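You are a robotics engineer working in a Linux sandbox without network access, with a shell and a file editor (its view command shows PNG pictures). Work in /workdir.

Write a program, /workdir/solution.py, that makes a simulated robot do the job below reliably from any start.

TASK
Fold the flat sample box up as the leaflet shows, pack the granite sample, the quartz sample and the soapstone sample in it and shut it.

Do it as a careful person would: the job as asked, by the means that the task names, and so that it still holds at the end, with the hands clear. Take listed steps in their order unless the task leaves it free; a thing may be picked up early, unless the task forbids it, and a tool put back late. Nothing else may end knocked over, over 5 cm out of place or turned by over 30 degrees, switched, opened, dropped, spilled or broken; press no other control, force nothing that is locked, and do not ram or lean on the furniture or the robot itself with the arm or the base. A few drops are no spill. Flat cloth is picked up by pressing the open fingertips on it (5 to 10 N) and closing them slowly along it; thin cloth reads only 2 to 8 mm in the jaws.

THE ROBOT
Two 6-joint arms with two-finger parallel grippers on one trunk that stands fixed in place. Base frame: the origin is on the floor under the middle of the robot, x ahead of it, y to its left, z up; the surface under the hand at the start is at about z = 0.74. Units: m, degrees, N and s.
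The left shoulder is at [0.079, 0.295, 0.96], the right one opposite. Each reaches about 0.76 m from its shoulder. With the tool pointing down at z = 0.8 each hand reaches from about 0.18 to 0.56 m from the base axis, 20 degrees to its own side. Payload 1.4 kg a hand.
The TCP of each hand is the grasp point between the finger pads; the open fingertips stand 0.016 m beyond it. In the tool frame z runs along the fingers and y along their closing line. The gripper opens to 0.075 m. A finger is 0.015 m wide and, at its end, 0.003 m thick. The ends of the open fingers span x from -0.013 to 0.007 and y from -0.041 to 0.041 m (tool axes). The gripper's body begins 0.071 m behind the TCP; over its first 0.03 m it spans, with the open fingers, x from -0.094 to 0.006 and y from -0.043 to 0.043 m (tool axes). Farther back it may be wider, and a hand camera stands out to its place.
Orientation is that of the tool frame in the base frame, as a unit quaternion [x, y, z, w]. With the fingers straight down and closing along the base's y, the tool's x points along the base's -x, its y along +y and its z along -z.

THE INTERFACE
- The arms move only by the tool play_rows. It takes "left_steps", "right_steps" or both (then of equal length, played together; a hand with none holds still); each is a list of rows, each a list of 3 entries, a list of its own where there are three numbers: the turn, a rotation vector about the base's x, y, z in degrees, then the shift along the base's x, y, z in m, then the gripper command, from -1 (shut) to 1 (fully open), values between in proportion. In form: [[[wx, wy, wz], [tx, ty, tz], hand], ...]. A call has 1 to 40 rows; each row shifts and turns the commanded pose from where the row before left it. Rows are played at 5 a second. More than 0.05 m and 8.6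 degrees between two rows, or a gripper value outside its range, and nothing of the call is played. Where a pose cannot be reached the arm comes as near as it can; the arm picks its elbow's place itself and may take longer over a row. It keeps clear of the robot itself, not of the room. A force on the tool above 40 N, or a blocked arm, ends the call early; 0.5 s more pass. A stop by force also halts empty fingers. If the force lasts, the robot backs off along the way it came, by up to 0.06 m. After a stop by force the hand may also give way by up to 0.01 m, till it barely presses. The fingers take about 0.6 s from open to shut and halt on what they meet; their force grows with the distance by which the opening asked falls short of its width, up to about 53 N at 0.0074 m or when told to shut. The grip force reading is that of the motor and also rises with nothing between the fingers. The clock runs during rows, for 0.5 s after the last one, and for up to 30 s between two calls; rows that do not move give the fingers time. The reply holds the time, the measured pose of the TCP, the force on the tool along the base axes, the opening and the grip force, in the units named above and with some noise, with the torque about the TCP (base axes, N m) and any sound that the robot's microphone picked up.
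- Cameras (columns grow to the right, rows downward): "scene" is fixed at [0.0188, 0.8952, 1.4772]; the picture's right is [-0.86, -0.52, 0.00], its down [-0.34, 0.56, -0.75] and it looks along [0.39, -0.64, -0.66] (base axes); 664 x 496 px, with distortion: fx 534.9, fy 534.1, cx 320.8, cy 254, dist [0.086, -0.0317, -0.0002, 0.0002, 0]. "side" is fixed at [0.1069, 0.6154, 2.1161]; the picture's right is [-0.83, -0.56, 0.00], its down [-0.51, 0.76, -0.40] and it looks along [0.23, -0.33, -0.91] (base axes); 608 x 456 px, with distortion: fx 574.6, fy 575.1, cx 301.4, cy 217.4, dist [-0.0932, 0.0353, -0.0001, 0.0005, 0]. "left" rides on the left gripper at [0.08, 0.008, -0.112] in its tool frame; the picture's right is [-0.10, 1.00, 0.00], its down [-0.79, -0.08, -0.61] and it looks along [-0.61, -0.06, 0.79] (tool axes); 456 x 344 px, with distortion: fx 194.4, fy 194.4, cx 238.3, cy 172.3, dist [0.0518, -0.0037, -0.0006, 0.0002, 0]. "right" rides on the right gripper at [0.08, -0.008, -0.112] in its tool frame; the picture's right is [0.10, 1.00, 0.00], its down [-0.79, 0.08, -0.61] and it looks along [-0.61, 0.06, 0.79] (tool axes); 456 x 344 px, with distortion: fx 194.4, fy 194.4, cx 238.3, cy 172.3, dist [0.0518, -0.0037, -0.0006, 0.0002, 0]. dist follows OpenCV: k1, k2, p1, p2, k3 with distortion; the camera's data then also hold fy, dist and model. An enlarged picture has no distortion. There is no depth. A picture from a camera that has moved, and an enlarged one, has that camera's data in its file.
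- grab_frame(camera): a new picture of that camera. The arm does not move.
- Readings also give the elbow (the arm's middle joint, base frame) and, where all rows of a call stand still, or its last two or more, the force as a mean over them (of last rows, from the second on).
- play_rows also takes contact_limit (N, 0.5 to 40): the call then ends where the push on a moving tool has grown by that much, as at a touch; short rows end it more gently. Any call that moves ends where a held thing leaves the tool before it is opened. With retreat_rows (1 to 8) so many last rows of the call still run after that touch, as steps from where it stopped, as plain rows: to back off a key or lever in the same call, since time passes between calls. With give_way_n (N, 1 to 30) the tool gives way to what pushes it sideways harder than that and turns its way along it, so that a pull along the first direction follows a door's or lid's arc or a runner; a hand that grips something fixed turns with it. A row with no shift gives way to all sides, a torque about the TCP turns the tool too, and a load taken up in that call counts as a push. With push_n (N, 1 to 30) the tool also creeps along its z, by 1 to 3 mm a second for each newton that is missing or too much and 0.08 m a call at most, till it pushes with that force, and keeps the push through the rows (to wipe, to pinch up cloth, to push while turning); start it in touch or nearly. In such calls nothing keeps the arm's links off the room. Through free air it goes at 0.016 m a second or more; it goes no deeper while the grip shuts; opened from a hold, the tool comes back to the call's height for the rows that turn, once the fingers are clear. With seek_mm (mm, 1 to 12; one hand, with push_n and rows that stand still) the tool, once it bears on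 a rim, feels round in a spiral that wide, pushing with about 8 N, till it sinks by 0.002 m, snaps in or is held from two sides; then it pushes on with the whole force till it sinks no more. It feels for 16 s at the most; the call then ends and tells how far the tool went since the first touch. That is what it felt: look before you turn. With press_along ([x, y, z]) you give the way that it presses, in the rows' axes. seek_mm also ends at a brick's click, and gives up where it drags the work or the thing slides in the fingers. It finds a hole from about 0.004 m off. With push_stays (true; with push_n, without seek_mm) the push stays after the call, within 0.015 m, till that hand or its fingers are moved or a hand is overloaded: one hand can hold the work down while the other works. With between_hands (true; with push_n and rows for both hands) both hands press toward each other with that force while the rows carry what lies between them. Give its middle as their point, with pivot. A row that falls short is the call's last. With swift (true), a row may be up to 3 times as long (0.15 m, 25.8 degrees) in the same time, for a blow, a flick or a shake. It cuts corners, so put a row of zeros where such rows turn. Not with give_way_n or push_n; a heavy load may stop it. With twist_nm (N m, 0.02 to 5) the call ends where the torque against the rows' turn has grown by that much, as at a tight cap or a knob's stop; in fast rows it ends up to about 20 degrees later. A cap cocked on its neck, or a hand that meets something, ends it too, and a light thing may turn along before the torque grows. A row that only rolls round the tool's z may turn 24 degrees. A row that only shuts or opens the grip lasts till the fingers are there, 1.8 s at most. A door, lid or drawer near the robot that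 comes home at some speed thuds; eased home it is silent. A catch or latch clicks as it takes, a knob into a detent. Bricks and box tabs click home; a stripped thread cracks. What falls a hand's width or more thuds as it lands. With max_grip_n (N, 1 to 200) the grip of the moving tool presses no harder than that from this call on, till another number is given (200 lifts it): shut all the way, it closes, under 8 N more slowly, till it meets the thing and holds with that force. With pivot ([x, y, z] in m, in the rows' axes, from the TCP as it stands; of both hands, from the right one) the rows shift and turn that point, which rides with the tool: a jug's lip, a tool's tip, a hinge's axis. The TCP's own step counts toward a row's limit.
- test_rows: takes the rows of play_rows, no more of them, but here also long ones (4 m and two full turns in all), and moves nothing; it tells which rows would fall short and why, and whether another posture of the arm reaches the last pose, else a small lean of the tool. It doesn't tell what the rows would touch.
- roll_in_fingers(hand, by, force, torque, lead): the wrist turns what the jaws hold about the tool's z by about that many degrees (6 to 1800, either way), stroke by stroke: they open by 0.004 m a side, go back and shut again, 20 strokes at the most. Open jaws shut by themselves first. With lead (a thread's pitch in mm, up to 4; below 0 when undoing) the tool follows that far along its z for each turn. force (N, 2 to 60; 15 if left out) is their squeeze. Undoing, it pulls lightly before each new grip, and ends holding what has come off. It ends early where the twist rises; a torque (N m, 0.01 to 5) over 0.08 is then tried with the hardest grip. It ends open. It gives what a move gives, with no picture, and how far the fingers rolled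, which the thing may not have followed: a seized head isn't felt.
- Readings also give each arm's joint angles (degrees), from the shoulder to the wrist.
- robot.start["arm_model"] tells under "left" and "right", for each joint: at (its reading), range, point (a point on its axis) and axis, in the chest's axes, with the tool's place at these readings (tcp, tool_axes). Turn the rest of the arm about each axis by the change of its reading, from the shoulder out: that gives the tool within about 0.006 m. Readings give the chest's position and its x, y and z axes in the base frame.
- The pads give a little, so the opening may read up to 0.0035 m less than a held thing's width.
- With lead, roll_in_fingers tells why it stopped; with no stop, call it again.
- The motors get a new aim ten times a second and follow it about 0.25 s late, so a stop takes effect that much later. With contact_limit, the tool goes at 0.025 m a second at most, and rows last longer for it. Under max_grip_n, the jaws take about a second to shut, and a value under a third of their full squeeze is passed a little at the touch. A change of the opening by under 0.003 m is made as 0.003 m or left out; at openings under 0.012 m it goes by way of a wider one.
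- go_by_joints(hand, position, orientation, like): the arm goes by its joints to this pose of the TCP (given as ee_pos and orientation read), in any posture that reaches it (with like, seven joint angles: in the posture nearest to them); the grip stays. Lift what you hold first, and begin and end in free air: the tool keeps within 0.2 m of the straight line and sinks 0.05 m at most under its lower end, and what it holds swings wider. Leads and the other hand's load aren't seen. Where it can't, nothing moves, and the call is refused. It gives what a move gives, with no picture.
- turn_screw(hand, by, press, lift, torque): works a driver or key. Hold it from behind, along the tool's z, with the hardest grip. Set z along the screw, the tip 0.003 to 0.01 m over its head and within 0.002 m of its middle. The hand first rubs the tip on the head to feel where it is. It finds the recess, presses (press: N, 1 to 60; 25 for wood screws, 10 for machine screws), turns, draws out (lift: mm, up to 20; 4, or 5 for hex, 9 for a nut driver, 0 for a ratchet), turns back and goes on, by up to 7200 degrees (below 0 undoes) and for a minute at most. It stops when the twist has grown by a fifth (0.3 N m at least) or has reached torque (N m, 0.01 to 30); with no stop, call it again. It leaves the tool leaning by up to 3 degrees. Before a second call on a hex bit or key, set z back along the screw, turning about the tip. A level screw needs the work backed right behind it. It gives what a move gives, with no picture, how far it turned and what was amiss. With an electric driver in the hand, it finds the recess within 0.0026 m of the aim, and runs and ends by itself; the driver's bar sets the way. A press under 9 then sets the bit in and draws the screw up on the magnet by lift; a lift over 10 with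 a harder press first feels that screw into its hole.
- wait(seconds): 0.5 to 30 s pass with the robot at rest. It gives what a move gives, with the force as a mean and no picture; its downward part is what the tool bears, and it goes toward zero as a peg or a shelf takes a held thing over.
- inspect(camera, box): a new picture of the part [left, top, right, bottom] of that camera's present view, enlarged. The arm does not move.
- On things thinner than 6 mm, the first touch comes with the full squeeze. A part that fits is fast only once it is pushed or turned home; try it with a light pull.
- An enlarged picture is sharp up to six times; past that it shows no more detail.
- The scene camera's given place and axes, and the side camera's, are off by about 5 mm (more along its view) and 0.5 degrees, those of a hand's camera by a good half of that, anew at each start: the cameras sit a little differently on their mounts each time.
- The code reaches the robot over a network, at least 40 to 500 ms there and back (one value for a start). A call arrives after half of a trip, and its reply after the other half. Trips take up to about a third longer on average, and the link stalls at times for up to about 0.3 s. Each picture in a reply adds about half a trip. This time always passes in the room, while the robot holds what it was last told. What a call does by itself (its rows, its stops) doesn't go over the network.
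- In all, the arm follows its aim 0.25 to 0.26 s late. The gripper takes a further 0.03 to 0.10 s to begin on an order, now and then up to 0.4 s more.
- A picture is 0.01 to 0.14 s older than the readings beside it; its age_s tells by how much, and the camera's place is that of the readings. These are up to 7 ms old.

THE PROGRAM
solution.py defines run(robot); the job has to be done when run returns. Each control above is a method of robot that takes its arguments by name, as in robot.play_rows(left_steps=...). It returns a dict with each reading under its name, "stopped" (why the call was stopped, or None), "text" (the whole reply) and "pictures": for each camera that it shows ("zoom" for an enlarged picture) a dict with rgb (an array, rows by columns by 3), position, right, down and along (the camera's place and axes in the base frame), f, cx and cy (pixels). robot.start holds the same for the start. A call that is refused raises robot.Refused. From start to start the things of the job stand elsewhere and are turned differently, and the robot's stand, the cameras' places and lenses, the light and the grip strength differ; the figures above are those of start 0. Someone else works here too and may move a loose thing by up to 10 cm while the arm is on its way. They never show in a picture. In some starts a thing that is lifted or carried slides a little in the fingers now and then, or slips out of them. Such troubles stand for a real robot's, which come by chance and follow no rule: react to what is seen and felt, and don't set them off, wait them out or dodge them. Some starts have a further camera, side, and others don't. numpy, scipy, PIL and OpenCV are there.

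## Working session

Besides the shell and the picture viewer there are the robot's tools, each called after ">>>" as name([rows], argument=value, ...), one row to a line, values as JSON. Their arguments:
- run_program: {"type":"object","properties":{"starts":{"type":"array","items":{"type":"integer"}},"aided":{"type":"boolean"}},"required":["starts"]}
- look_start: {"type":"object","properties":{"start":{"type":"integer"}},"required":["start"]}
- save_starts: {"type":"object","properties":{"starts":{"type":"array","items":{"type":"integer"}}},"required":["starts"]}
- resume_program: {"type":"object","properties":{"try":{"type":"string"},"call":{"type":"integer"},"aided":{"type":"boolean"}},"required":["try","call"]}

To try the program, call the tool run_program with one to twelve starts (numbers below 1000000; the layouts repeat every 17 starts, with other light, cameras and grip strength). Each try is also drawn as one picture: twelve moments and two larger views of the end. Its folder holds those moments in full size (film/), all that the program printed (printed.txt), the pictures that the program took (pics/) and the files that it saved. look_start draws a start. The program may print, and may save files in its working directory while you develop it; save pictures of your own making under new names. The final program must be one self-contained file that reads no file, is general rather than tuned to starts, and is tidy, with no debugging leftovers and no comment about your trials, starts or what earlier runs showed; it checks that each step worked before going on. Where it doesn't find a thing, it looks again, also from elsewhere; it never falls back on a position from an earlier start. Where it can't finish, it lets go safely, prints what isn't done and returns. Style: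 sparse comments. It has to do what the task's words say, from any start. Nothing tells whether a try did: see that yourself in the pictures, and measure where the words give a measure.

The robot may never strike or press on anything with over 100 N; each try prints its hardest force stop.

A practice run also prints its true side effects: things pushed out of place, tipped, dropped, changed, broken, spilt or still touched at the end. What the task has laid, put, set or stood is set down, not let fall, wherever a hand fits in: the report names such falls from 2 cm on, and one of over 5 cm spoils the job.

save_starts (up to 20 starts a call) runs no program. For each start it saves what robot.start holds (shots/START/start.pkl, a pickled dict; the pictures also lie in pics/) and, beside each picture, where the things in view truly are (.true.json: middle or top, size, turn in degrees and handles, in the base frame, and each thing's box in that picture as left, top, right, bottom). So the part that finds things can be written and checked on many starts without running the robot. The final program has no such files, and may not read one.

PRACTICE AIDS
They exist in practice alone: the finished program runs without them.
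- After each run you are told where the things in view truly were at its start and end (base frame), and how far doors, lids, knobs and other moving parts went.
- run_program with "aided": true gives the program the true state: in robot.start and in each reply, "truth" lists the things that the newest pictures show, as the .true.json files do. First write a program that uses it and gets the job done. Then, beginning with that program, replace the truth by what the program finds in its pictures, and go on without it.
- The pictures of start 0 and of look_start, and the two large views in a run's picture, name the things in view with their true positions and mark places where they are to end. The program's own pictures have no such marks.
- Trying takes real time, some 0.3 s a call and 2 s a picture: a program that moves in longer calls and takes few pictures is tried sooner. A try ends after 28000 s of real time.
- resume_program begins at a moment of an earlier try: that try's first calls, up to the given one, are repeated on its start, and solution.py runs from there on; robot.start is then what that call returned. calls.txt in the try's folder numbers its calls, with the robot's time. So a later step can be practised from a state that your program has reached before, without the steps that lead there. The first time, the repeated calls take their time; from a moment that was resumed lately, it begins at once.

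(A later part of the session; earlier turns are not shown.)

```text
truly, at the end (base frame, m): flat sample box middle [0.379, 0.378, 0.741], turned -179.0 degrees; granite sample middle [0.32, 0.371, 0.753], turned -179.0 degrees; flat sample box inside top [0.379, 0.376, 0.743], turned -179.0 degrees; quartz sample middle [0.431, 0.383, 0.753], turned 179.0 degrees; soapstone sample middle [0.374, 0.367, 0.753], turned -179.0 degrees; flat sample box right front ear middle [0.307, 0.455, 0.763], turned to 89.5 degrees (shut 90.0, open 0.0); flat sample box wall top middle [0.377, 0.456, 0.784], turned to 94.3 degrees (shut 90.0, open 0.0); flat sample box right side middle [0.282, 0.376, 0.763], turned to 89.7 degrees (shut 90.0, open 0.0); flat sample box right lid wing middle [0.286, 0.371, 0.765], turned to 87.5 degrees (shut 90.0, open 0.0); flat sample box front wall middle [0.377, 0.46, 0.763], turned to 89.4 degrees (shut 90.0, open 0.0); flat sample box inner wall middle [0.377, 0.453, 0.763], turned to 85.6 degrees (shut 90.0, open 0.0); flat sample box lid flap middle [0.377, 0.448, 0.761], turned to 83.2 degrees (shut 90.0, open 0.0); flat sample box lid middle [0.379, 0.371, 0.781], turned to 95.3 degrees (shut 90.0, open 0.0); flat sample box right back ear middle [0.308, 0.298, 0.763], turned to 89.3 degrees (shut 90.0, open 0.0); flat sample box left front ear middle [0.446, 0.458, 0.763], turned to 89.5 degrees (shut 90.0, open 0.0); flat sample box back wall middle [0.38, 0.295, 0.763], turned to 87.2 degrees (shut 90.0, open 0.0)
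truly, parts that move: flat sample box inner wall turns from 90 (shut) to 0 (open) degrees: 0 at the start, 0 to 107.2 on the way, 85.6 at the end; flat sample box wall top turns from 90 (shut) to 0 (open) degrees: -0 at the start, -0 to 97.6 on the way, 94.3 at the end; flat sample box front wall turns from 90 (shut) to 0 (open) degrees: -0 at the start, -0.3 to 91.7 on the way, 89.4 at the end; flat sample box right front ear turns from 90 (shut) to 0 (open) degrees: -0 at the start, -25.2 to 150 on the way, 89.5 at the end; flat sample box left front ear turns from 90 (shut) to 0 (open) degrees: -0 at the start, -13.9 to 156.4 on the way, 89.5 at the end; flat sample box right side turns from 90 (shut) to 0 (open) degrees: 0 at the start, 0 to 145.3 on the way, 89.7 at the end; flat sample box left side turns from 90 (shut) to 0 (open) degrees: 0 at the start, 0 to 141 on the way, 89.7 at the end; flat sample box back wall turns from 90 (shut) to 0 (open) degrees: -0 at the start, -0.1 to 91 on the way, 87.2 at the end
The samples are packed and the box is shut.

start 266124: the program ran to its end; ended at 1633 s after 784 calls; force stops 0; side effects: none; picture: runs/132_start266124/film.png
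truly, at the start (base frame, m): flat sample box middle [0.481, 0.151, 0.741], turned -65.0 degrees; granite sample middle [0.425, -0.078, 0.764], turned -89.0 degrees; flat sample box inside top [0.482, 0.151, 0.743], turned -65.0 degrees; quartz sample middle [0.424, -0.156, 0.764], turned -94.0 degrees; soapstone sample middle [0.423, -0.234, 0.764], turned -90.0 degrees; flat sample box inner wall middle [0.343, 0.085, 0.741], turned to 0.0 degrees (shut 90.0, open 0.0); flat sample box wall top middle [0.365, 0.096, 0.741], turned to -0.0 degrees (shut 90.0, open 0.0); flat sample box front wall middle [0.387, 0.106, 0.741], turned to -0.0 degrees (shut 90.0, open 0.0); stone sample board middle [0.424, -0.156, 0.747], turned -91.0 degrees; flat sample box left front ear middle [0.335, 0.212, 0.741], turned to -0.0 degrees (shut 90.0, open 0.0); flat sample box right front ear middle [0.436, -0.001, 0.741], turned to -0.0 degrees (shut 90.0, open 0.0); flat sample box left side middle [0.43, 0.257, 0.741], turned to 0.0 degrees (shut 90.0, open 0.0); flat sample box right side middle [0.531, 0.044, 0.741], turned to 0.0 degrees (shut 90.0, open 0.0); flat sample box back wall middle [0.574, 0.195, 0.741], turned to -0.0 degrees (shut 90.0, open 0.0); flat sample box left back ear middle [0.523, 0.301, 0.741], turned to 0.0 degrees (shut 90.0, open 0.0); flat sample box right back ear middle [0.624, 0.088, 0.741], turned to 0.0 degrees (shut 90.0, open 0.0)
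truly, at the end (base frame, m): flat sample box middle [0.399, 0.32, 0.741], turned -177.0 degrees; granite sample middle [0.344, 0.313, 0.753], turned -177.0 degrees; flat sample box inside top [0.399, 0.318, 0.743], turned -177.0 degrees; quartz sample middle [0.451, 0.316, 0.753], turned 3.0 degrees; soapstone sample middle [0.398, 0.313, 0.753], turned 2.0 degrees; flat sample box right front ear middle [0.327, 0.395, 0.762], turned to 89.6 degrees (shut 90.0, open 0.0); flat sample box wall top middle [0.395, 0.399, 0.784], turned to 93.5 degrees (shut 90.0, open 0.0); stone sample board middle [0.424, -0.156, 0.747], turned -91.0 degrees; flat sample box front wall middle [0.395, 0.402, 0.763], turned to 89.3 degrees (shut 90.0, open 0.0); flat sample box right side middle [0.303, 0.316, 0.763], turned to 91.5 degrees (shut 90.0, open 0.0); flat sample box inner wall middle [0.395, 0.395, 0.763], turned to 85.6 degrees (shut 90.0, open 0.0); flat sample box right lid wing middle [0.309, 0.311, 0.765], turned to 95.7 degrees (shut 90.0, open 0.0); flat sample box lid flap middle [0.396, 0.39, 0.761], turned to 84.3 degrees (shut 90.0, open 0.0); flat sample box lid middle [0.399, 0.313, 0.781], turned to 95.2 degrees (shut 90.0, open 0.0); flat sample box left front ear middle [0.465, 0.402, 0.763], turned to 89.5 degrees (shut 90.0, open 0.0); flat sample box right back ear middle [0.331, 0.238, 0.762], turned to 89.4 degrees (shut 90.0, open 0.0)
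truly, parts that move: flat sample box inner wall turns from 90 (shut) to 0 (open) degrees: 0 at the start, -0.3 to 111.5 on the way, 85.6 at the end; flat sample box wall top turns from 90 (shut) to 0 (open) degrees: -0 at the start, -0 to 98.1 on the way, 93.5 at the end; flat sample box front wall turns from 90 (shut) to 0 (open) degrees: -0 at the start, -0.4 to 91.3 on the way, 89.3 at the end; flat sample box left front ear turns from 90 (shut) to 0 (open) degrees: -0 at the start, -7.6 to 157.2 on the way, 89.5 at the end; flat sample box right front ear turns from 90 (shut) to 0 (open) degrees: -0 at the start, -19.9 to 154.7 on the way, 89.6 at the end; flat sample box left side turns from 90 (shut) to 0 (open) degrees: 0 at the start, 0 to 138 on the way, 89.7 at the end; flat sample box right side turns from 90 (shut) to 0 (open) degrees: 0 at the start, 0 to 145.2 on the way, 91.5 at the end; flat sample box back wall turns from 90 (shut) to 0 (open) degrees: -0 at the start, -0.7 to 90.7 on the way, 87.2 at the end
The samples are packed and the box is shut.

start 270579: the program ran to its end; ended at 1729 s after 938 calls; force stops 0; side effects: none; picture: runs/132_start270579/film.png
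truly, at the start (base frame, m): flat sample box middle [0.379, 0.18, 0.741], turned -76.0 degrees; granite sample middle [0.416, -0.199, 0.764], turned 114.0 degrees; flat sample box inside top [0.38, 0.18, 0.743], turned -76.0 degrees; quartz sample middle [0.388, -0.126, 0.764], turned 109.0 degrees; soapstone sample middle [0.359, -0.054, 0.764], turned 113.0 degrees; flat sample box front wall middle [0.279, 0.154, 0.741], turned to -0.0 degrees (shut 90.0, open 0.0); flat sample box wall top middle [0.255, 0.148, 0.741], turned to -0.0 degrees (shut 90.0, open 0.0); flat sample box left side middle [0.349, 0.295, 0.741], turned to 0.0 degrees (shut 90.0, open 0.0); stone sample board middle [0.388, -0.126, 0.747], turned 112.0 degrees; flat sample box back wall middle [0.479, 0.206, 0.741], turned to -0.0 degrees (shut 90.0, open 0.0); flat sample box right side middle [0.408, 0.066, 0.741], turned to 0.0 degrees (shut 90.0, open 0.0); flat sample box inner wall middle [0.231, 0.142, 0.741], turned to 0.0 degrees (shut 90.0, open 0.0); flat sample box left front ear middle [0.247, 0.268, 0.741], turned to -0.0 degrees (shut 90.0, open 0.0); flat sample box right front ear middle [0.306, 0.04, 0.741], turned to -0.0 degrees (shut 90.0, open 0.0); flat sample box left back ear middle [0.449, 0.32, 0.741], turned to 0.0 degrees (shut 90.0, open 0.0); flat sample box right back ear middle [0.507, 0.091, 0.741], turned to 0.0 degrees (shut 90.0, open 0.0)
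truly, at the end (base frame, m): flat sample box middle [0.402, 0.338, 0.742], turned -171.0 degrees; granite sample middle [0.416, -0.199, 0.764], turned 113.0 degrees; flat sample box inside top [0.402, 0.337, 0.743], turned -171.0 degrees; quartz sample middle [0.388, -0.127, 0.764], turned 109.0 degrees; soapstone sample middle [0.359, -0.054, 0.764], turned 112.0 degrees; flat sample box right front ear middle [0.318, 0.407, 0.767], turned to 85.5 degrees (shut 90.0, open 0.0); flat sample box wall top middle [0.385, 0.445, 0.779], turned to 39.8 degrees (shut 90.0, open 0.0); flat sample box inner wall middle [0.388, 0.425, 0.789], turned to 69.6 degrees (shut 90.0, open 0.0); flat sample box front wall middle [0.387, 0.432, 0.759], turned to 52.5 degrees (shut 90.0, open 0.0); flat sample box right side middle [0.303, 0.323, 0.763], turned to 81.7 degrees (shut 90.0, open 0.0); stone sample board middle [0.388, -0.127, 0.747], turned 111.0 degrees; flat sample box left front ear middle [0.463, 0.429, 0.768], turned to 86.4 degrees (shut 90.0, open 0.0); flat sample box right back ear middle [0.34, 0.248, 0.766], turned to 86.7 degrees (shut 90.0, open 0.0); scrap tray middle [0.6, -0.195, 0.753], turned -90.0 degrees; flat sample box left side middle [0.502, 0.354, 0.763], turned to 77.7 degrees (shut 90.0, open 0.0)
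truly, parts that move: flat sample box front wall turns from 90 (shut) to 0 (open) degrees: -0 at the start, -0.5 to 90.8 on the way, 52.5 at the end; flat sample box wall top turns from 90 (shut) to 0 (open) degrees: -0 at the start, -0 to 74 on the way, 39.8 at the end; flat sample box left side turns from 90 (shut) to 0 (open) degrees: 0 at the start, 0 to 140.1 on the way, 77.7 at the end; flat sample box back wall turns from 90 (shut) to 0 (open) degrees: -0 at the start, -0.9 to 3.6 on the way, 0 at the end; flat sample box right side turns from 90 (shut) to 0 (open) degrees: 0 at the start, 0 to 144.5 on the way, 81.7 at the end; flat sample box inner wall turns from 90 (shut) to 0 (open) degrees: 0 at the start, 0 to 117.6 on the way, 69.6 at the end; flat sample box left front ear turns from 90 (shut) to 0 (open) degrees: -0 at the start, -11.9 to 161.4 on the way, 86.4 at the end; flat sample box right front ear turns from 90 (shut) to 0 (open) degrees: -0 at the start, -23.1 to 152.7 on the way, 85.5 at the end
Not done: fold the front wall, pack the samples, fold the lid's wings and flap, raise the lid, shut the lid (the front wall does not stay locked).

start 283891: the program ran to its end; ended at 1377 s after 746 calls; force stops 0; side effects: none; picture: runs/132_start283891/film.png
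truly, at the start (base frame, m): flat sample box middle [0.424, 0.182, 0.741], turned -85.0 degrees; granite sample middle [0.473, -0.099, 0.764], turned 10.0 degrees; flat sample box inside top [0.426, 0.183, 0.743], turned -85.0 degrees; quartz sample middle [0.55, -0.088, 0.764], turned 5.0 degrees; soapstone sample middle [0.627, -0.077, 0.764], turned 9.0 degrees; flat sample box front wall middle [0.322, 0.173, 0.741], turned to -0.0 degrees (shut 90.0, open 0.0); flat sample box wall top middle [0.297, 0.171, 0.741], turned to -0.0 degrees (shut 90.0, open 0.0); flat sample box inner wall middle [0.272, 0.168, 0.741], turned to -0.0 degrees (shut 90.0, open 0.0); flat sample box left front ear middle [0.309, 0.29, 0.741], turned to -0.0 degrees (shut 90.0, open 0.0); flat sample box right front ear middle [0.33, 0.055, 0.741], turned to -0.0 degrees (shut 90.0, open 0.0); flat sample box left side middle [0.414, 0.3, 0.741], turned to 0.0 degrees (shut 90.0, open 0.0); flat sample box right side middle [0.435, 0.065, 0.741], turned to 0.0 degrees (shut 90.0, open 0.0); flat sample box back wall middle [0.527, 0.192, 0.741], turned to -0.0 degrees (shut 90.0, open 0.0); flat sample box left back ear middle [0.516, 0.309, 0.741], turned to 0.0 degrees (shut 90.0, open 0.0); flat sample box right back ear middle [0.537, 0.075, 0.741], turned to 0.0 degrees (shut 90.0, open 0.0); flat sample box lid middle [0.625, 0.201, 0.741], turned to 0.0 degrees (shut 90.0, open 0.0)
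truly, at the end (base frame, m): flat sample box middle [0.383, 0.315, 0.741], turned -176.0 degrees; granite sample middle [0.325, 0.309, 0.753], turned 4.0 degrees; flat sample box inside top [0.383, 0.313, 0.743], turned -176.0 degrees; quartz sample middle [0.435, 0.303, 0.753], turned 4.0 degrees; soapstone sample middle [0.379, 0.297, 0.753], turned 5.0 degrees; flat sample box right front ear middle [0.308, 0.389, 0.763], turned to 89.5 degrees (shut 90.0, open 0.0); flat sample box wall top middle [0.377, 0.393, 0.784], turned to 94.0 degrees (shut 90.0, open 0.0); flat sample box front wall middle [0.377, 0.397, 0.763], turned to 89.4 degrees (shut 90.0, open 0.0); flat sample box inner wall middle [0.378, 0.39, 0.763], turned to 85.9 degrees (shut 90.0, open 0.0); flat sample box lid flap middle [0.378, 0.385, 0.761], turned to 83.3 degrees (shut 90.0, open 0.0); flat sample box right side middle [0.286, 0.309, 0.763], turned to 89.8 degrees (shut 90.0, open 0.0); flat sample box right lid wing middle [0.291, 0.304, 0.765], turned to 90.6 degrees (shut 90.0, open 0.0); flat sample box lid middle [0.383, 0.308, 0.781], turned to 95.2 degrees (shut 90.0, open 0.0); flat sample box left front ear middle [0.447, 0.398, 0.763], turned to 89.5 degrees (shut 90.0, open 0.0); flat sample box right back ear middle [0.316, 0.232, 0.763], turned to 89.3 degrees (shut 90.0, open 0.0); scrap tray middle [0.65, -0.295, 0.753], turned -90.0 degrees
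truly, parts that move: flat sample box front wall turns from 90 (shut) to 0 (open) degrees: -0 at the start, -0.1 to 90.8 on the way, 89.4 at the end; flat sample box wall top turns from 90 (shut) to 0 (open) degrees: -0 at the start, -0 to 94 on the way, 94 at the end; flat sample box inner wall turns from 90 (shut) to 0 (open) degrees: -0 at the start, -0.1 to 108.4 on the way, 85.9 at the end; flat sample box left front ear turns from 90 (shut) to 0 (open) degrees: -0 at the start, -16.6 to 156.1 on the way, 89.5 at the end; flat sample box right front ear turns from 90 (shut) to 0 (open) degrees: -0 at the start, -21.3 to 152.1 on the way, 89.5 at the end; flat sample box left side turns from 90 (shut) to 0 (open) degrees: 0 at the start, 0 to 142.1 on the way, 89.8 at the end; flat sample box right side turns from 90 (shut) to 0 (open) degrees: 0 at the start, 0 to 143.8 on the way, 89.8 at the end; flat sample box back wall turns from 90 (shut) to 0 (open) degrees: -0 at the start, -0 to 90.7 on the way, 87.2 at the end
The samples are packed and the box is shut.

start 294602: the program ran to its end; ended at 1366 s after 772 calls; force stops 1, the hardest at 40 N; side effects: none; picture: runs/132_start294602/film.png
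truly, at the start (base frame, m): flat sample box middle [0.433, 0.241, 0.741], turned 25.0 degrees; granite sample middle [0.39, -0.161, 0.764], turned 47.0 degrees; flat sample box inside top [0.433, 0.242, 0.743], turned 25.0 degrees; quartz sample middle [0.445, -0.106, 0.764], turned 42.0 degrees; soapstone sample middle [0.501, -0.051, 0.764], turned 46.0 degrees; stone sample board middle [0.445, -0.106, 0.747], turned 45.0 degrees; flat sample box left side middle [0.326, 0.191, 0.741], turned to 0.0 degrees (shut 90.0, open 0.0); flat sample box left back ear middle [0.283, 0.284, 0.741], turned to 0.0 degrees (shut 90.0, open 0.0); flat sample box left front ear middle [0.371, 0.095, 0.741], turned to -0.0 degrees (shut 90.0, open 0.0); flat sample box back wall middle [0.39, 0.334, 0.741], turned to -0.0 degrees (shut 90.0, open 0.0); flat sample box left lid wing middle [0.249, 0.38, 0.741], turned to 0.0 degrees (shut 90.0, open 0.0); flat sample box front wall middle [0.477, 0.147, 0.741], turned to -0.0 degrees (shut 90.0, open 0.0); flat sample box wall top middle [0.488, 0.125, 0.741], turned to -0.0 degrees (shut 90.0, open 0.0); flat sample box inner wall middle [0.498, 0.103, 0.741], turned to 0.0 degrees (shut 90.0, open 0.0); flat sample box lid middle [0.348, 0.423, 0.741], turned to -0.0 degrees (shut 90.0, open 0.0); flat sample box right side middle [0.54, 0.291, 0.741], turned to 0.0 degrees (shut 90.0, open 0.0)
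truly, at the end (base frame, m): flat sample box middle [0.39, 0.34, 0.741], turned -179.0 degrees; granite sample middle [0.333, 0.337, 0.753], turned 0.0 degrees; flat sample box inside top [0.39, 0.338, 0.743], turned -179.0 degrees; quartz sample middle [0.441, 0.334, 0.753], turned -1.0 degrees; soapstone sample middle [0.386, 0.336, 0.753], turned 0.0 degrees; flat sample box right front ear middle [0.319, 0.417, 0.763], turned to 89.5 degrees (shut 90.0, open 0.0); flat sample box wall top middle [0.388, 0.418, 0.784], turned to 94.9 degrees (shut 90.0, open 0.0); flat sample box right side middle [0.293, 0.338, 0.763], turned to 89.8 degrees (shut 90.0, open 0.0); flat sample box right lid wing middle [0.298, 0.333, 0.765], turned to 91.7 degrees (shut 90.0, open 0.0); flat sample box front wall middle [0.388, 0.422, 0.763], turned to 89.3 degrees (shut 90.0, open 0.0); flat sample box inner wall middle [0.388, 0.415, 0.763], turned to 84.1 degrees (shut 90.0, open 0.0); flat sample box lid flap middle [0.388, 0.41, 0.761], turned to 84.3 degrees (shut 90.0, open 0.0); flat sample box lid middle [0.39, 0.333, 0.781], turned to 95.2 degrees (shut 90.0, open 0.0); stone sample board middle [0.445, -0.106, 0.747], turned 45.0 degrees; flat sample box left front ear middle [0.458, 0.419, 0.763], turned to 89.5 degrees (shut 90.0, open 0.0); flat sample box right back ear middle [0.319, 0.26, 0.763], turned to 89.3 degrees (shut 90.0, open 0.0)
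truly, parts that move: flat sample box left side turns from 90 (shut) to 0 (open) degrees: 0 at the start, 0 to 145 on the way, 89.8 at the end; flat sample box left back ear turns from 90 (shut) to 0 (open) degrees: 0 at the start, -19.4 to 158.7 on the way, 91.6 at the end; flat sample box left front ear turns from 90 (shut) to 0 (open) degrees: -0 at the start, -19.1 to 155 on the way, 89.5 at the end; flat sample box back wall turns from 90 (shut) to 0 (open) degrees: -0 at the start, -0.2 to 90.8 on the way, 87.2 at the end; flat sample box left lid wing turns from 90 (shut) to 0 (open) degrees: 0 at the start, 0 to 165.9 on the way, 92.7 at the end; flat sample box front wall turns from 90 (shut) to 0 (open) degrees: -0 at the start, -0.1 to 90.6 on the way, 89.3 at the end; flat sample box wall top turns from 90 (shut) to 0 (open) degrees: -0 at the start, -0 to 98 on the way, 94.9 at the end; flat sample box inner wall turns from 90 (shut) to 0 (open) degrees: 0 at the start, 0 to 109.6 on the way, 84.1 at the end
The samples are packed and the box is shut.

start 305755: the program ran to its end; ended at 1328 s after 746 calls; force stops 0; side effects: none; picture: runs/132_start305755/film.png
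truly, at the start (base frame, m): flat sample box middle [0.441, 0.18, 0.741], turned -87.0 degrees; granite sample middle [0.319, -0.104, 0.764], turned -1.0 degrees; flat sample box inside top [0.443, 0.18, 0.743], turned -87.0 degrees; quartz sample middle [0.397, -0.108, 0.764], turned -6.0 degrees; soapstone sample middle [0.475, -0.112, 0.764], turned -2.0 degrees; flat sample box inner wall middle [0.289, 0.173, 0.741], turned to 0.0 degrees (shut 90.0, open 0.0); flat sample box wall top middle [0.313, 0.174, 0.741], turned to -0.0 degrees (shut 90.0, open 0.0); flat sample box front wall middle [0.338, 0.175, 0.741], turned to -0.0 degrees (shut 90.0, open 0.0); flat sample box right front ear middle [0.342, 0.057, 0.741], turned to -0.0 degrees (shut 90.0, open 0.0); flat sample box left front ear middle [0.33, 0.293, 0.741], turned to -0.0 degrees (shut 90.0, open 0.0); flat sample box right side middle [0.447, 0.062, 0.741], turned to 0.0 degrees (shut 90.0, open 0.0); flat sample box left side middle [0.436, 0.298, 0.741], turned to 0.0 degrees (shut 90.0, open 0.0); flat sample box back wall middle [0.544, 0.185, 0.741], turned to -0.0 degrees (shut 90.0, open 0.0); flat sample box right back ear middle [0.549, 0.067, 0.741], turned to 0.0 degrees (shut 90.0, open 0.0); flat sample box left back ear middle [0.538, 0.303, 0.741], turned to 0.0 degrees (shut 90.0, open 0.0); stone sample board middle [0.397, -0.108, 0.747], turned -3.0 degrees
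truly, at the end (base frame, m): flat sample box middle [0.386, 0.325, 0.741], turned -178.0 degrees; granite sample middle [0.328, 0.319, 0.753], turned 2.0 degrees; flat sample box inside top [0.386, 0.323, 0.743], turned -178.0 degrees; quartz sample middle [0.438, 0.325, 0.753], turned 2.0 degrees; soapstone sample middle [0.387, 0.316, 0.753], turned 3.0 degrees; flat sample box right front ear middle [0.314, 0.401, 0.763], turned to 89.5 degrees (shut 90.0, open 0.0); flat sample box wall top middle [0.383, 0.403, 0.784], turned to 94.8 degrees (shut 90.0, open 0.0); flat sample box front wall middle [0.383, 0.406, 0.763], turned to 89.4 degrees (shut 90.0, open 0.0); flat sample box right side middle [0.289, 0.322, 0.763], turned to 89.8 degrees (shut 90.0, open 0.0); flat sample box inner wall middle [0.384, 0.399, 0.763], turned to 84.3 degrees (shut 90.0, open 0.0); flat sample box right lid wing middle [0.295, 0.317, 0.765], turned to 94.2 degrees (shut 90.0, open 0.0); flat sample box lid flap middle [0.384, 0.395, 0.761], turned to 84.3 degrees (shut 90.0, open 0.0); flat sample box lid middle [0.386, 0.318, 0.781], turned to 95.2 degrees (shut 90.0, open 0.0); stone sample board middle [0.397, -0.108, 0.747], turned -3.0 degrees; flat sample box left front ear middle [0.453, 0.405, 0.763], turned to 89.5 degrees (shut 90.0, open 0.0); flat sample box right back ear middle [0.316, 0.244, 0.763], turned to 89.3 degrees (shut 90.0, open 0.0)
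truly, parts that move: flat sample box inner wall turns from 90 (shut) to 0 (open) degrees: 0 at the start, 0 to 110.1 on the way, 84.3 at the end; flat sample box wall top turns from 90 (shut) to 0 (open) degrees: -0 at the start, -0 to 98.7 on the way, 94.8 at the end; flat sample box front wall turns from 90 (shut) to 0 (open) degrees: -0 at the start, -0.1 to 90.7 on the way, 89.4 at the end; flat sample box right front ear turns from 90 (shut) to 0 (open) degrees: -0 at the start, -9.5 to 156.8 on the way, 89.5 at the end; flat sample box left front ear turns from 90 (shut) to 0 (open) degrees: -0 at the start, -19.8 to 157.3 on the way, 89.5 at the end; flat sample box right side turns from 90 (shut) to 0 (open) degrees: 0 at the start, 0 to 139.7 on the way, 89.8 at the end; flat sample box left side turns from 90 (shut) to 0 (open) degrees: 0 at the start, 0 to 143.3 on the way, 89.8 at the end; flat sample box back wall turns from 90 (shut) to 0 (open) degrees: -0 at the start, -0.2 to 90.8 on the way, 87.3 at the end
The samples are packed and the box is shut.

start 318404: the program ran to its end; ended at 2152 s after 1072 calls; force stops 3, the hardest at 45 N; side effects: none; picture: runs/132_start318404/film.png
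truly, at the start (base frame, m): flat sample box middle [0.335, 0.148, 0.741], turned -2.0 degrees; granite sample middle [0.385, -0.128, 0.764], turned -137.0 degrees; flat sample box inside top [0.335, 0.15, 0.743], turned -2.0 degrees; quartz sample middle [0.325, -0.178, 0.764], turned -142.0 degrees; soapstone sample middle [0.266, -0.229, 0.764], turned -138.0 degrees; flat sample box left side middle [0.217, 0.151, 0.741], turned to 0.0 degrees (shut 90.0, open 0.0); flat sample box front wall middle [0.332, 0.045, 0.741], turned to -0.0 degrees (shut 90.0, open 0.0); stone sample board middle [0.325, -0.178, 0.747], turned -139.0 degrees; flat sample box back wall middle [0.338, 0.251, 0.741], turned to -0.0 degrees (shut 90.0, open 0.0); flat sample box wall top middle [0.332, 0.02, 0.741], turned to -0.0 degrees (shut 90.0, open 0.0); flat sample box left front ear middle [0.214, 0.046, 0.741], turned to -0.0 degrees (shut 90.0, open 0.0); flat sample box inner wall middle [0.331, -0.004, 0.741], turned to 0.0 degrees (shut 90.0, open 0.0); flat sample box left back ear middle [0.221, 0.254, 0.741], turned to 0.0 degrees (shut 90.0, open 0.0); flat sample box right side middle [0.454, 0.145, 0.741], turned to 0.0 degrees (shut 90.0, open 0.0); flat sample box right front ear middle [0.45, 0.039, 0.741], turned to -0.0 degrees (shut 90.0, open 0.0); flat sample box right back ear middle [0.456, 0.247, 0.741], turned to 0.0 degrees (shut 90.0, open 0.0)
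truly, at the end (base frame, m): flat sample box middle [0.393, 0.307, 0.741], turned -174.0 degrees; granite sample middle [0.335, 0.291, 0.753], turned -172.0 degrees; quartz sample middle [0.443, 0.307, 0.753], turned -174.0 degrees; soapstone sample middle [0.389, 0.3, 0.753], turned -173.0 degrees; stone sample board middle [0.325, -0.179, 0.747], turned -139.0 degrees; flat sample box right front ear middle [0.316, 0.378, 0.763], turned to 89.5 degrees (shut 90.0, open 0.0); flat sample box lid flap middle [0.386, 0.376, 0.793], turned to 90.0 degrees (shut 90.0, open 0.0); flat sample box wall top middle [0.385, 0.385, 0.784], turned to 91.6 degrees (shut 90.0, open 0.0); scrap tray middle [0.55, -0.295, 0.753], turned -90.0 degrees; flat sample box front wall middle [0.385, 0.389, 0.763], turned to 89.3 degrees (shut 90.0, open 0.0); flat sample box right lid wing middle [0.302, 0.294, 0.782], turned to 90.2 degrees (shut 90.0, open 0.0); flat sample box inner wall middle [0.385, 0.382, 0.763], turned to 87.5 degrees (shut 90.0, open 0.0); flat sample box right side middle [0.297, 0.297, 0.763], turned to 89.7 degrees (shut 90.0, open 0.0); flat sample box lid middle [0.394, 0.298, 0.797], turned to 84.2 degrees (shut 90.0, open 0.0); flat sample box left front ear middle [0.454, 0.392, 0.763], turned to 89.5 degrees (shut 90.0, open 0.0); flat sample box right back ear middle [0.33, 0.222, 0.763], turned to 89.3 degrees (shut 90.0, open 0.0)
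truly, parts that move: flat sample box left side turns from 90 (shut) to 0 (open) degrees: 0 at the start, 0 to 149.4 on the way, 89.9 at the end; flat sample box front wall turns from 90 (shut) to 0 (open) degrees: -0 at the start, -0.1 to 90.7 on the way, 89.3 at the end; flat sample box back wall turns from 90 (shut) to 0 (open) degrees: -0 at the start, -0.2 to 90.7 on the way, 86.1 at the end; flat sample box wall top turns from 90 (shut) to 0 (open) degrees: -0 at the start, -0 to 93.1 on the way, 91.6 at the end; flat sample box left front ear turns from 90 (shut) to 0 (open) degrees: -0 at the start, -31.2 to 156.6 on the way, 89.5 at the end; flat sample box inner wall turns from 90 (shut) to 0 (open) degrees: 0 at the start, 0 to 112.2 on the way, 87.5 at the end; flat sample box left back ear turns from 90 (shut) to 0 (open) degrees: 0 at the start, -31.7 to 152.2 on the way, 91 at the end; flat sample box right side turns from 90 (shut) to 0 (open) degrees: 0 at the start, 0 to 145.1 on the way, 89.7 at the end
The samples are packed and the box is shut.
```

```bash
cd /workdir; ls runs/132_start211311 runs/132_start211311/film; tail -45 runs/132_start211311/calls.txt | cut -c1-200; ls runs/132_start211311/pics | tail -16
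```

```text
runs/132_start211311:
calls.txt
film
film.png
pics
printed.txt
solution.py

runs/132_start211311/film:
00_0s.png
01_43s.png
02_99s.png
03_169s.png
04_240s.png
05_368s.png
06_510s.png
07_739s.png
08_867s.png
09_1069s.png
10_1249s.png
11_1465s.png
710 1376.0 s grab_frame
711 1378.1 s play_rows
712 1379.2 s play_rows
713 1380.2 s play_rows
714 1381.1 s play_rows
715 1382.1 s play_rows
716 1385.8 s play_rows
717 1388.1 s wait
718 1388.3 s grab_frame
719 1394.5 s play_rows
720 1396.7 s play_rows
721 1398.9 s wait
722 1399.2 s grab_frame
723 1400.9 s play_rows
724 1402.5 s play_rows
725 1404.0 s play_rows
726 1405.2 s play_rows
727 1406.3 s play_rows
728 1407.5 s play_rows
729 1408.8 s play_rows
730 1410.0 s play_rows
731 1411.1 s play_rows
732 1412.9 s play_rows
733 1414.6 s play_rows
734 1416.2 s play_rows
735 1417.5 s play_rows
736 1419.1 s play_rows
737 1420.8 s play_rows
738 1422.4 s play_rows
739 1425.0 s play_rows
740 1426.7 s play_rows
741 1428.0 s play_rows
742 1429.8 s play_rows
743 1431.7 s play_rows
744 1433.5 s play_rows
745 1436.2 s wait
746 1440.8 s play_rows
747 1442.5 s play_rows
748 1451.7 s play_rows
749 1453.6 s play_rows
750 1460.6 s play_rows
751 1460.8 s grab_frame
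752 1461.2 s inspect
753 1461.6 s inspect
754 1465.2 s play_rows
755_left.json
755_left.png
762_left.json
762_left.png
770_left.json
770_left.png
779_left.json
779_left.png
783_right.json
783_right.png
813_left.json
813_left.png
814_zoom.json
814_zoom.png
815_zoom.json
815_zoom.png
```

View /workdir/runs/132_start211311/film.png

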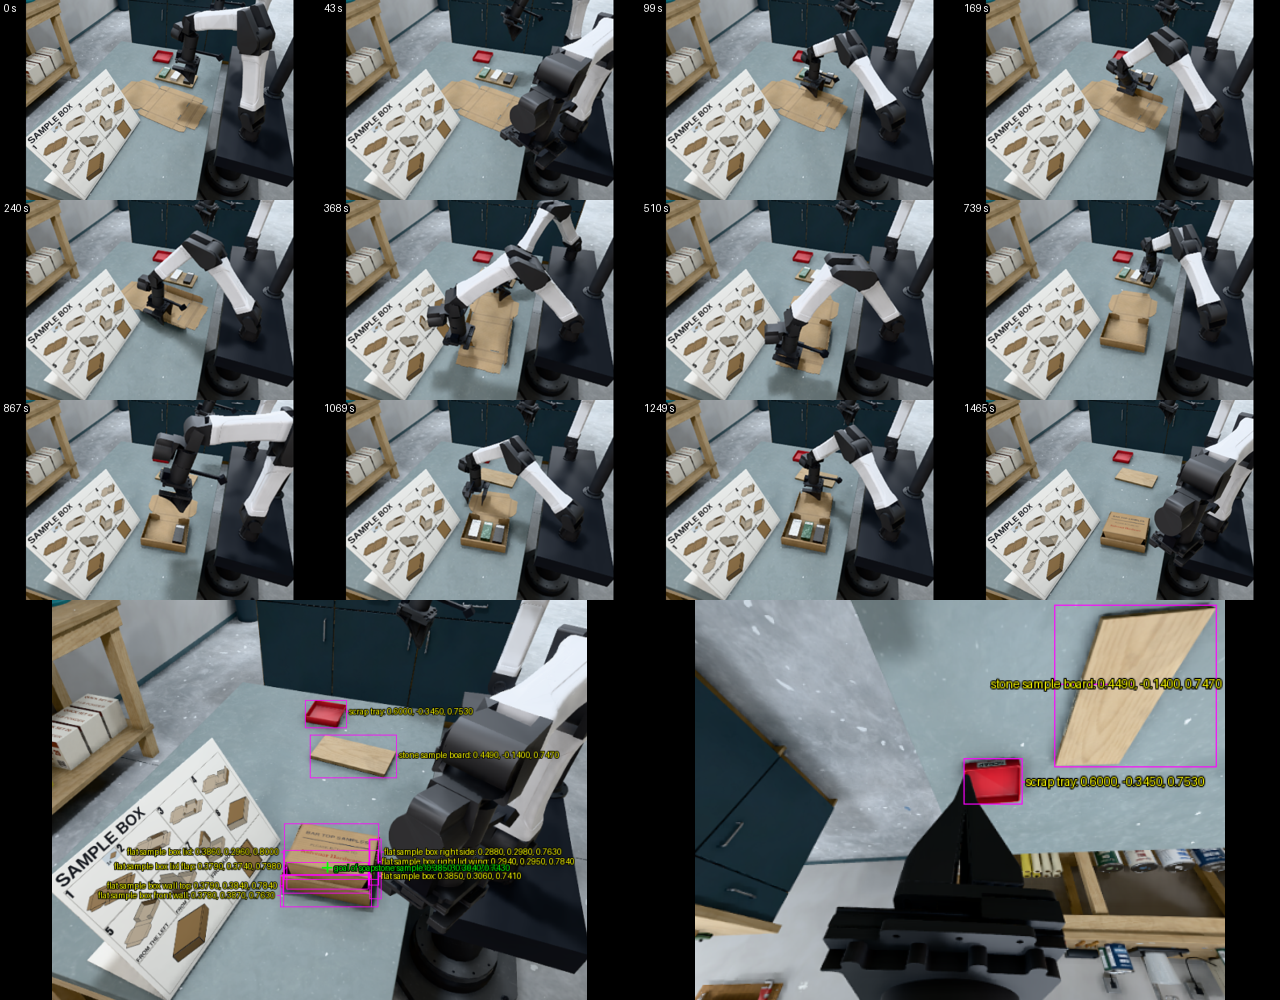

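```bash
cd /workdir; ls -ld --time-style=full-iso runs/132_* | awk '{print $7,$9}'; diff /tmp/src_117/f_motion.py src/f_motion.py; for s in 211311 318404 223450 270579; do echo $s $((s%17)); done; grep -h -A14 "  over #" runs/117_start73091/log.txt | cut -c1-150; grep -h "lifted\|squeezed" runs/117_*/log.txt | cut -c1-110 | awk '{print $1,$(NF-2),$(NF-1),$NF}' | tr '\n' ';'
```

```text
07:43:22.852092573 runs/132_start204017
07:45:58.900100033 runs/132_start211311
07:55:00.964125947 runs/132_start223450
07:47:25.444104171 runs/132_start238088
07:49:53.356111242 runs/132_start245637
07:44:58.704097156 runs/132_start251707
07:48:03.068105969 runs/132_start266124
07:52:55.820119965 runs/132_start270579
07:44:52.904096878 runs/132_start283891
07:45:40.796099168 runs/132_start294602
07:43:41.264093454 runs/132_start305755
07:55:47.424128169 runs/132_start318404
5c5
< STRAIN = np.radians(16), .13       # an arm that trails its command by much more, at a joint or the tool, counts as blocked
---
> STRAIN = np.radians(16), .135      # an arm that trails its command by much more, at a joint or the tool, counts as blocked
78c78
<             aim = q + share * load / SERVO
---
>             aim = q + share * load / SERVO + FRICTION * np.sign(load)
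211311 1
318404 11
223450 2
270579 7
  over #735 tip [22 -12 82] gap 0.0 sq 39 F [2 6 2] 91 66 48 94 90
  horn 32 #736 tip [-2 -71 50] gap 40.3 sq 0 F [-5 -5 21] 91 65 59
        #736 tip [20 -15 86] gap 0.0 sq 39 F [2 7 5] 
  horn 22 #737 tip [-2 -71 48] gap 40.3 sq 0 F [-2 -6 21] 91 62 73
        #737 tip [21 -13 91] gap 0.0 sq 39 F [6 15 8] 
  horn 12 #738 tip [-0 -71 46] gap 40.3 sq 0 F [-4 -6 20] 91 60 87
        #738 tip [20 -13 96] gap 0.0 sq 39 F [-2 6 11] 
  horn 4 #739 tip [0 -71 45] gap 40.3 sq 0 F [-1 -6 20] 90 67 109
        #739 tip [19 -16 86] gap 0.0 sq 38 F [-2 2 8] 
  horn 4 #740 tip [1 -71 45] gap 40.3 sq 0 F [-1 -7 20] 89 73 113
        #740 tip [18 -17 79] gap 0.0 sq 39 F [2 9 12] 
  horn 4 #741 tip [1 -71 45] gap 40.3 sq 0 F [-1 -7 19] 87 78 111
        #741 tip [18 -17 78] gap 0.0 sq 39 F [0 6 13] 
  horn 4 #742 tip [1 -71 45] gap 40.3 sq 0 F [-0 -5 19] 85 80 110
        #742 tip [18 -17 78] gap 0.0 sq 39 F [-2 1 15] 
lifted 0 -0 -0;lifted 0 0 0;lifted 0 -0 -0;lifted 0 -0 0;lifted 0 -0 -0;lifted 0 -0 0;lifted 25 11 10;lifted 48 8 7;squeezed 89 74 98;squeezed 90 71 109;lifted 1 -1 -1;lifted 0 0 0;lifted 24 16 12;lifted 48 11 8;squeezed 89 78 90;squeezed 90 73 107;lifted 1 -0 -0;lifted 0 -0 0;lifted 1 -0 -0;lifted 0 -0 0;lifted 1 -0 -0;lifted 0 -0 0;lifted 1 -0 -0;lifted 0 -0 0;lifted 0 -0 -0;lifted 0 0 0;lifted 24 14 13;lifted 51 9 7;squeezed 90 70 107;squeezed 90 70 110;lifted 0 1 1;lifted 43 10 8;squeezed 88 86 78;squeezed 90 74 106;lifted 25 14 13;lifted 51 8 7;squeezed 88 86 77;squeezed 90 71 109;lifted 23 14 13;lifted 47 9 8;squeezed 90 70 107;squeezed 90 71 109;lifted 0 -0 -0;lifted 0 0 0;lifted 26 14 13;lifted 54 7 6;squeezed 88 90 71;squeezed 90 72 108;lifted 25 14 13;lifted 51 9 8;squeezed 90 70 110;lifted 0 -0 0;lifted 54 9 7;squeezed 88 83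 82;squeezed 90 74 106;lifted 30 14 12;lifted 55 7 6;squeezed 89 75 96;squeezed 90 72 109;lifted 27 14 13;lifted 52 9 7;squeezed 90 70 108;
```

View /workdir/runs/132_start223450/film.png

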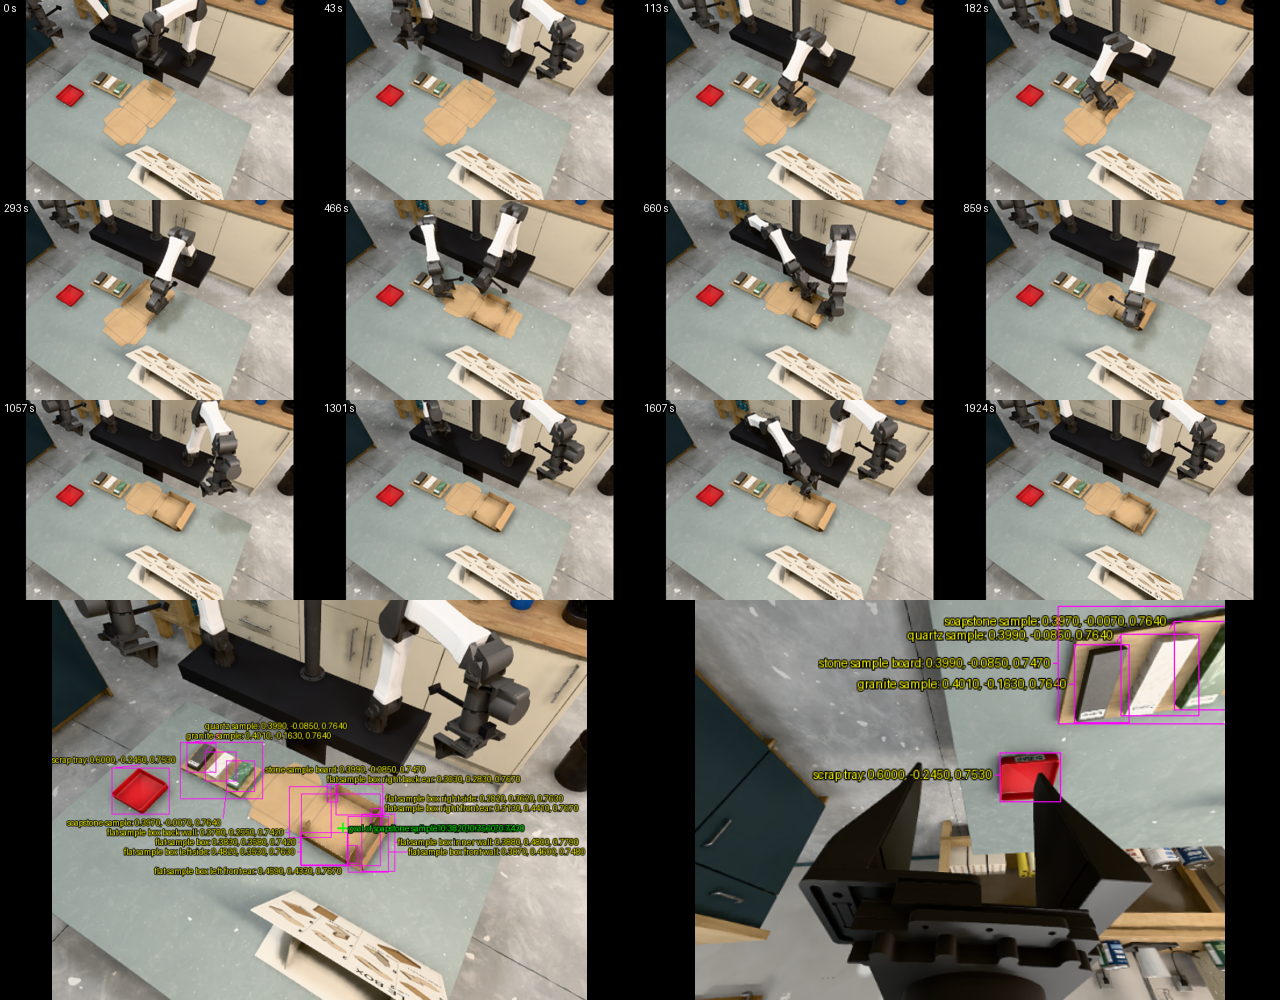

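```bash
cd /workdir; for f in runs/117_*/log.txt; do echo "$f: $(grep '  horn [0-9o]' $f | awk '{if($NF>m)m=$NF} END{print "flapmax",m}') | $(grep -A6 'horn off' $f | cut -c1-90 | grep -v 'checkpoint\|^end' | tr '\n' '|')"; done | cut -c1-330; grep -h -B7 "horn off" runs/117_start73091/log.txt | cut -c1-110; grep -n "def rate_shapes" -A26 src/*.py | cut -d- -f3- | grep -v dbg; grep -n "def trial" -A24 src/e_world.py | cut -d- -f2- | grep -v dbg
```

```text
runs/117_start106691/log.txt: flapmax  | 
runs/117_start107629/log.txt: flapmax 112 |   horn off #905 tip [38 -16 46] gap 0.0 sq 42 F [-2 -2 3] 89 94 86|  covers [1.00 1.00 1.00] 87 95|
runs/117_start124432/log.txt: flapmax 124 |   horn off #672 tip [42 -15 57] gap 0.0 sq 38 F [1 3 3] 87 88 89|  covers [1.00 1.00 1.00] 89 95|
runs/117_start128776/log.txt: flapmax 96 |   horn off #916 tip [23 -15 46] gap 0.0 sq 30 F [1 3 3] 87 95 84|  covers [1.00 1.00 1.00] 87 95|
runs/117_start148719/log.txt: flapmax 105 |   horn off #672 tip [40 -15 46] gap 0.0 sq 32 F [1 5 4] 89 93 87|  covers [1.00 1.00] 88 94|
runs/117_start150695/log.txt: flapmax 127 |   horn off #664 tip [27 -13 49] gap 0.0 sq 42 F [2 4 4] 87 94 86|  covers [1.00 1.00 1.00] 87 95|
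runs/117_start67342/log.txt: flapmax 125 |   horn off #674 tip [45 -14 48] gap 0.0 sq 43 F [-0 3 4] 87 95 84|  covers [1.00 1.00 1.00] 88 95|
runs/117_start73091/log.txt: flapmax 122 |   horn off #749 tip [19 -16 57] gap 0.0 sq 39 F [2 6 4] 86 88 90|  covers [1.00 1.00 1.00] 87 95|
runs/117_start73895/log.txt: flapmax 110 |   horn off #662 tip [21 -15 46] gap 0.0 sq 40 F [1 5 4] 89 93 87|  covers [1.00 1.00 1.00] 86 96|
runs/117_start76273/log.txt: flapmax 97 |   horn off #738 tip [42 -15 45] gap 0.0 sq 44 F [3 4 3] 87 95 83|  covers [1.00 1.00 0.99] 87 95|
runs/117_start80220/log.txt: flapmax 102 |   horn off #873 tip [22 -12 44] gap 0.0 sq 42 F [1 4 5] 88 95 85|  covers [1.00 1.00 1.00] 87 95|
runs/117_start84432/log.txt: flapmax 124 |   horn off #637 tip [24 -18 56] gap 0.0 sq 46 F [1 2 4] 87 90 89|  covers [1.00 1.00] 86 96|
        #744 tip [18 -17 77] gap 0.0 sq 39 F [-1 2 16] 
  horn 12 #745 tip [-2 -69 45] gap 40.3 sq 0 F [1 -1 23] 86 83 115
        #745 tip [17 -16 71] gap 0.0 sq 38 F [-1 3 14] 
  horn 22 #746 tip [-2 -70 47] gap 40.3 sq 0 F [1 2 22] 86 84 120
        #746 tip [17 -17 68] gap 0.0 sq 39 F [2 6 13] 
  horn 28 #747 tip [-1 -70 48] gap 40.3 sq 0 F [-1 1 23] 86 85 122
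        #747 tip [17 -15 62] gap 0.0 sq 39 F [3 9 6] 
  horn off #749 tip [19 -16 57] gap 0.0 sq 39 F [2 6 4] 86 88 90
src/e_world.py:224:def rate_shapes(views, box, shapes):
    """How well each set of fold angles explains the edges and the card's colour in the views."""
    moving = CARRIED_BY[:, [PANEL[name] for name in shapes[0]]].any(1)
    boxes, scores = [box.folded(shape) for shape in shapes], np.zeros(len(shapes))
    P = np.vstack([b.faces()[moving[FACE_PANEL]] for b in boxes])
    P = P[np.unique(np.round(P / .008), axis=0, return_index=True)[1]]
    for view in views:
        card, rays = view.read(view.cardness(), P), unit(P - view.p)
        for i, b in enumerate(boxes):
            edges = Edges(view, b)
            found = edges.search(2.5 * edges.sigma)[1][moving[RIM_PANEL[edges.index]]]
            filled = (card * np.isfinite(b.depth(view.p, rays))).sum() * moving[RIM_PANEL].sum() / len(P)
            scores[i] += (found - .4).sum() + .5 * filled
    return scores
138:    def trial(self, views, shapes, pose=None):
        """What a fit would give, begun from a pose and from the best of the shapes: share, state and covariance."""
        trials, shape = [], {}
        for _ in range(2):
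            other = copy.copy(self)
            other.x, other.cov = self.x.copy(), self.cov.copy()
            if pose:
                other.put(*pose)
            for name, deg in shape.items():
                other.expect(name, deg, 5)
            trials.append((other.fit(views), other.x, other.cov))
            if shape or not shapes:
                break
            scores = rate_shapes(views, other.box, [{name: other.box.angle[name] for name in shapes[0]}] + shapes)
            if scores.max() < scores[0] + 7:
                break
            shape = shapes[scores.argmax() - 1]
        for view in views:
            view.p, view.R = self.camera(view, self.x)
        return trials[-1]

    def near(self, views, p, yaw):
        steps = np.arange(-.03, .031, .005)
        return find_card(views, self.box, p + grid(steps, steps, [0]), yaw + np.arange(-9, 10, 3))
```

```bash
cd /workdir; python3 - <<'E'
from PIL import Image
import glob
rows=[]
for s in ('211311','318404'):
    fs=sorted(glob.glob('runs/132_start%s/pics/*.png'%s),key=lambda f:int(f.split('/')[-1].split('_')[0]))[-3:]
    print(fs); ims=[Image.open(f).convert('RGB') for f in fs]
    rows.append([i.resize((int(i.width*330/i.height),330)) for i in ims])
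W=max(sum(i.width for i in r) for r in rows); o=Image.new('RGB',(W,660))
for k,r in enumerate(rows):
    x=0
    for i in r: o.paste(i,(x,330*k)); x+=i.width
o.save('/tmp/v.png')
E
tail -42 runs/132_start318404/calls.txt | awk '{printf "%s %s %s; ",$1,$2,$4}'
```

```text
['runs/132_start211311/pics/813_left.png', 'runs/132_start211311/pics/814_zoom.png', 'runs/132_start211311/pics/815_zoom.png']
['runs/132_start318404/pics/1137_left.png', 'runs/132_start318404/pics/1138_zoom.png', 'runs/132_start318404/pics/1139_zoom.png']
1031 2068.8 grab_frame; 1032 2076.0 play_rows; 1033 2078.0 play_rows; 1034 2080.3 wait; 1035 2080.5 grab_frame; 1036 2083.0 wait; 1037 2083.2 grab_frame; 1038 2083.7 inspect; 1039 2084.1 inspect; 1040 2085.8 play_rows; 1041 2087.2 play_rows; 1042 2088.8 play_rows; 1043 2090.2 play_rows; 1044 2091.3 play_rows; 1045 2092.6 play_rows; 1046 2093.9 play_rows; 1047 2095.1 play_rows; 1048 2096.3 play_rows; 1049 2098.1 play_rows; 1050 2099.7 play_rows; 1051 2101.2 play_rows; 1052 2102.6 play_rows; 1053 2104.4 play_rows; 1054 2106.2 play_rows; 1055 2107.7 play_rows; 1056 2110.5 play_rows; 1057 2112.3 play_rows; 1058 2113.7 play_rows; 1059 2115.4 play_rows; 1060 2117.7 play_rows; 1061 2118.9 play_rows; 1062 2121.7 wait; 1063 2126.1 play_rows; 1064 2127.8 play_rows; 1065 2133.6 play_rows; 1066 2138.4 play_rows; 1067 2140.2 play_rows; 1068 2147.2 play_rows; 1069 2147.5 grab_frame; 1070 2147.9 inspect; 1071 2148.4 inspect; 1072 2152.0 play_rows; 
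```

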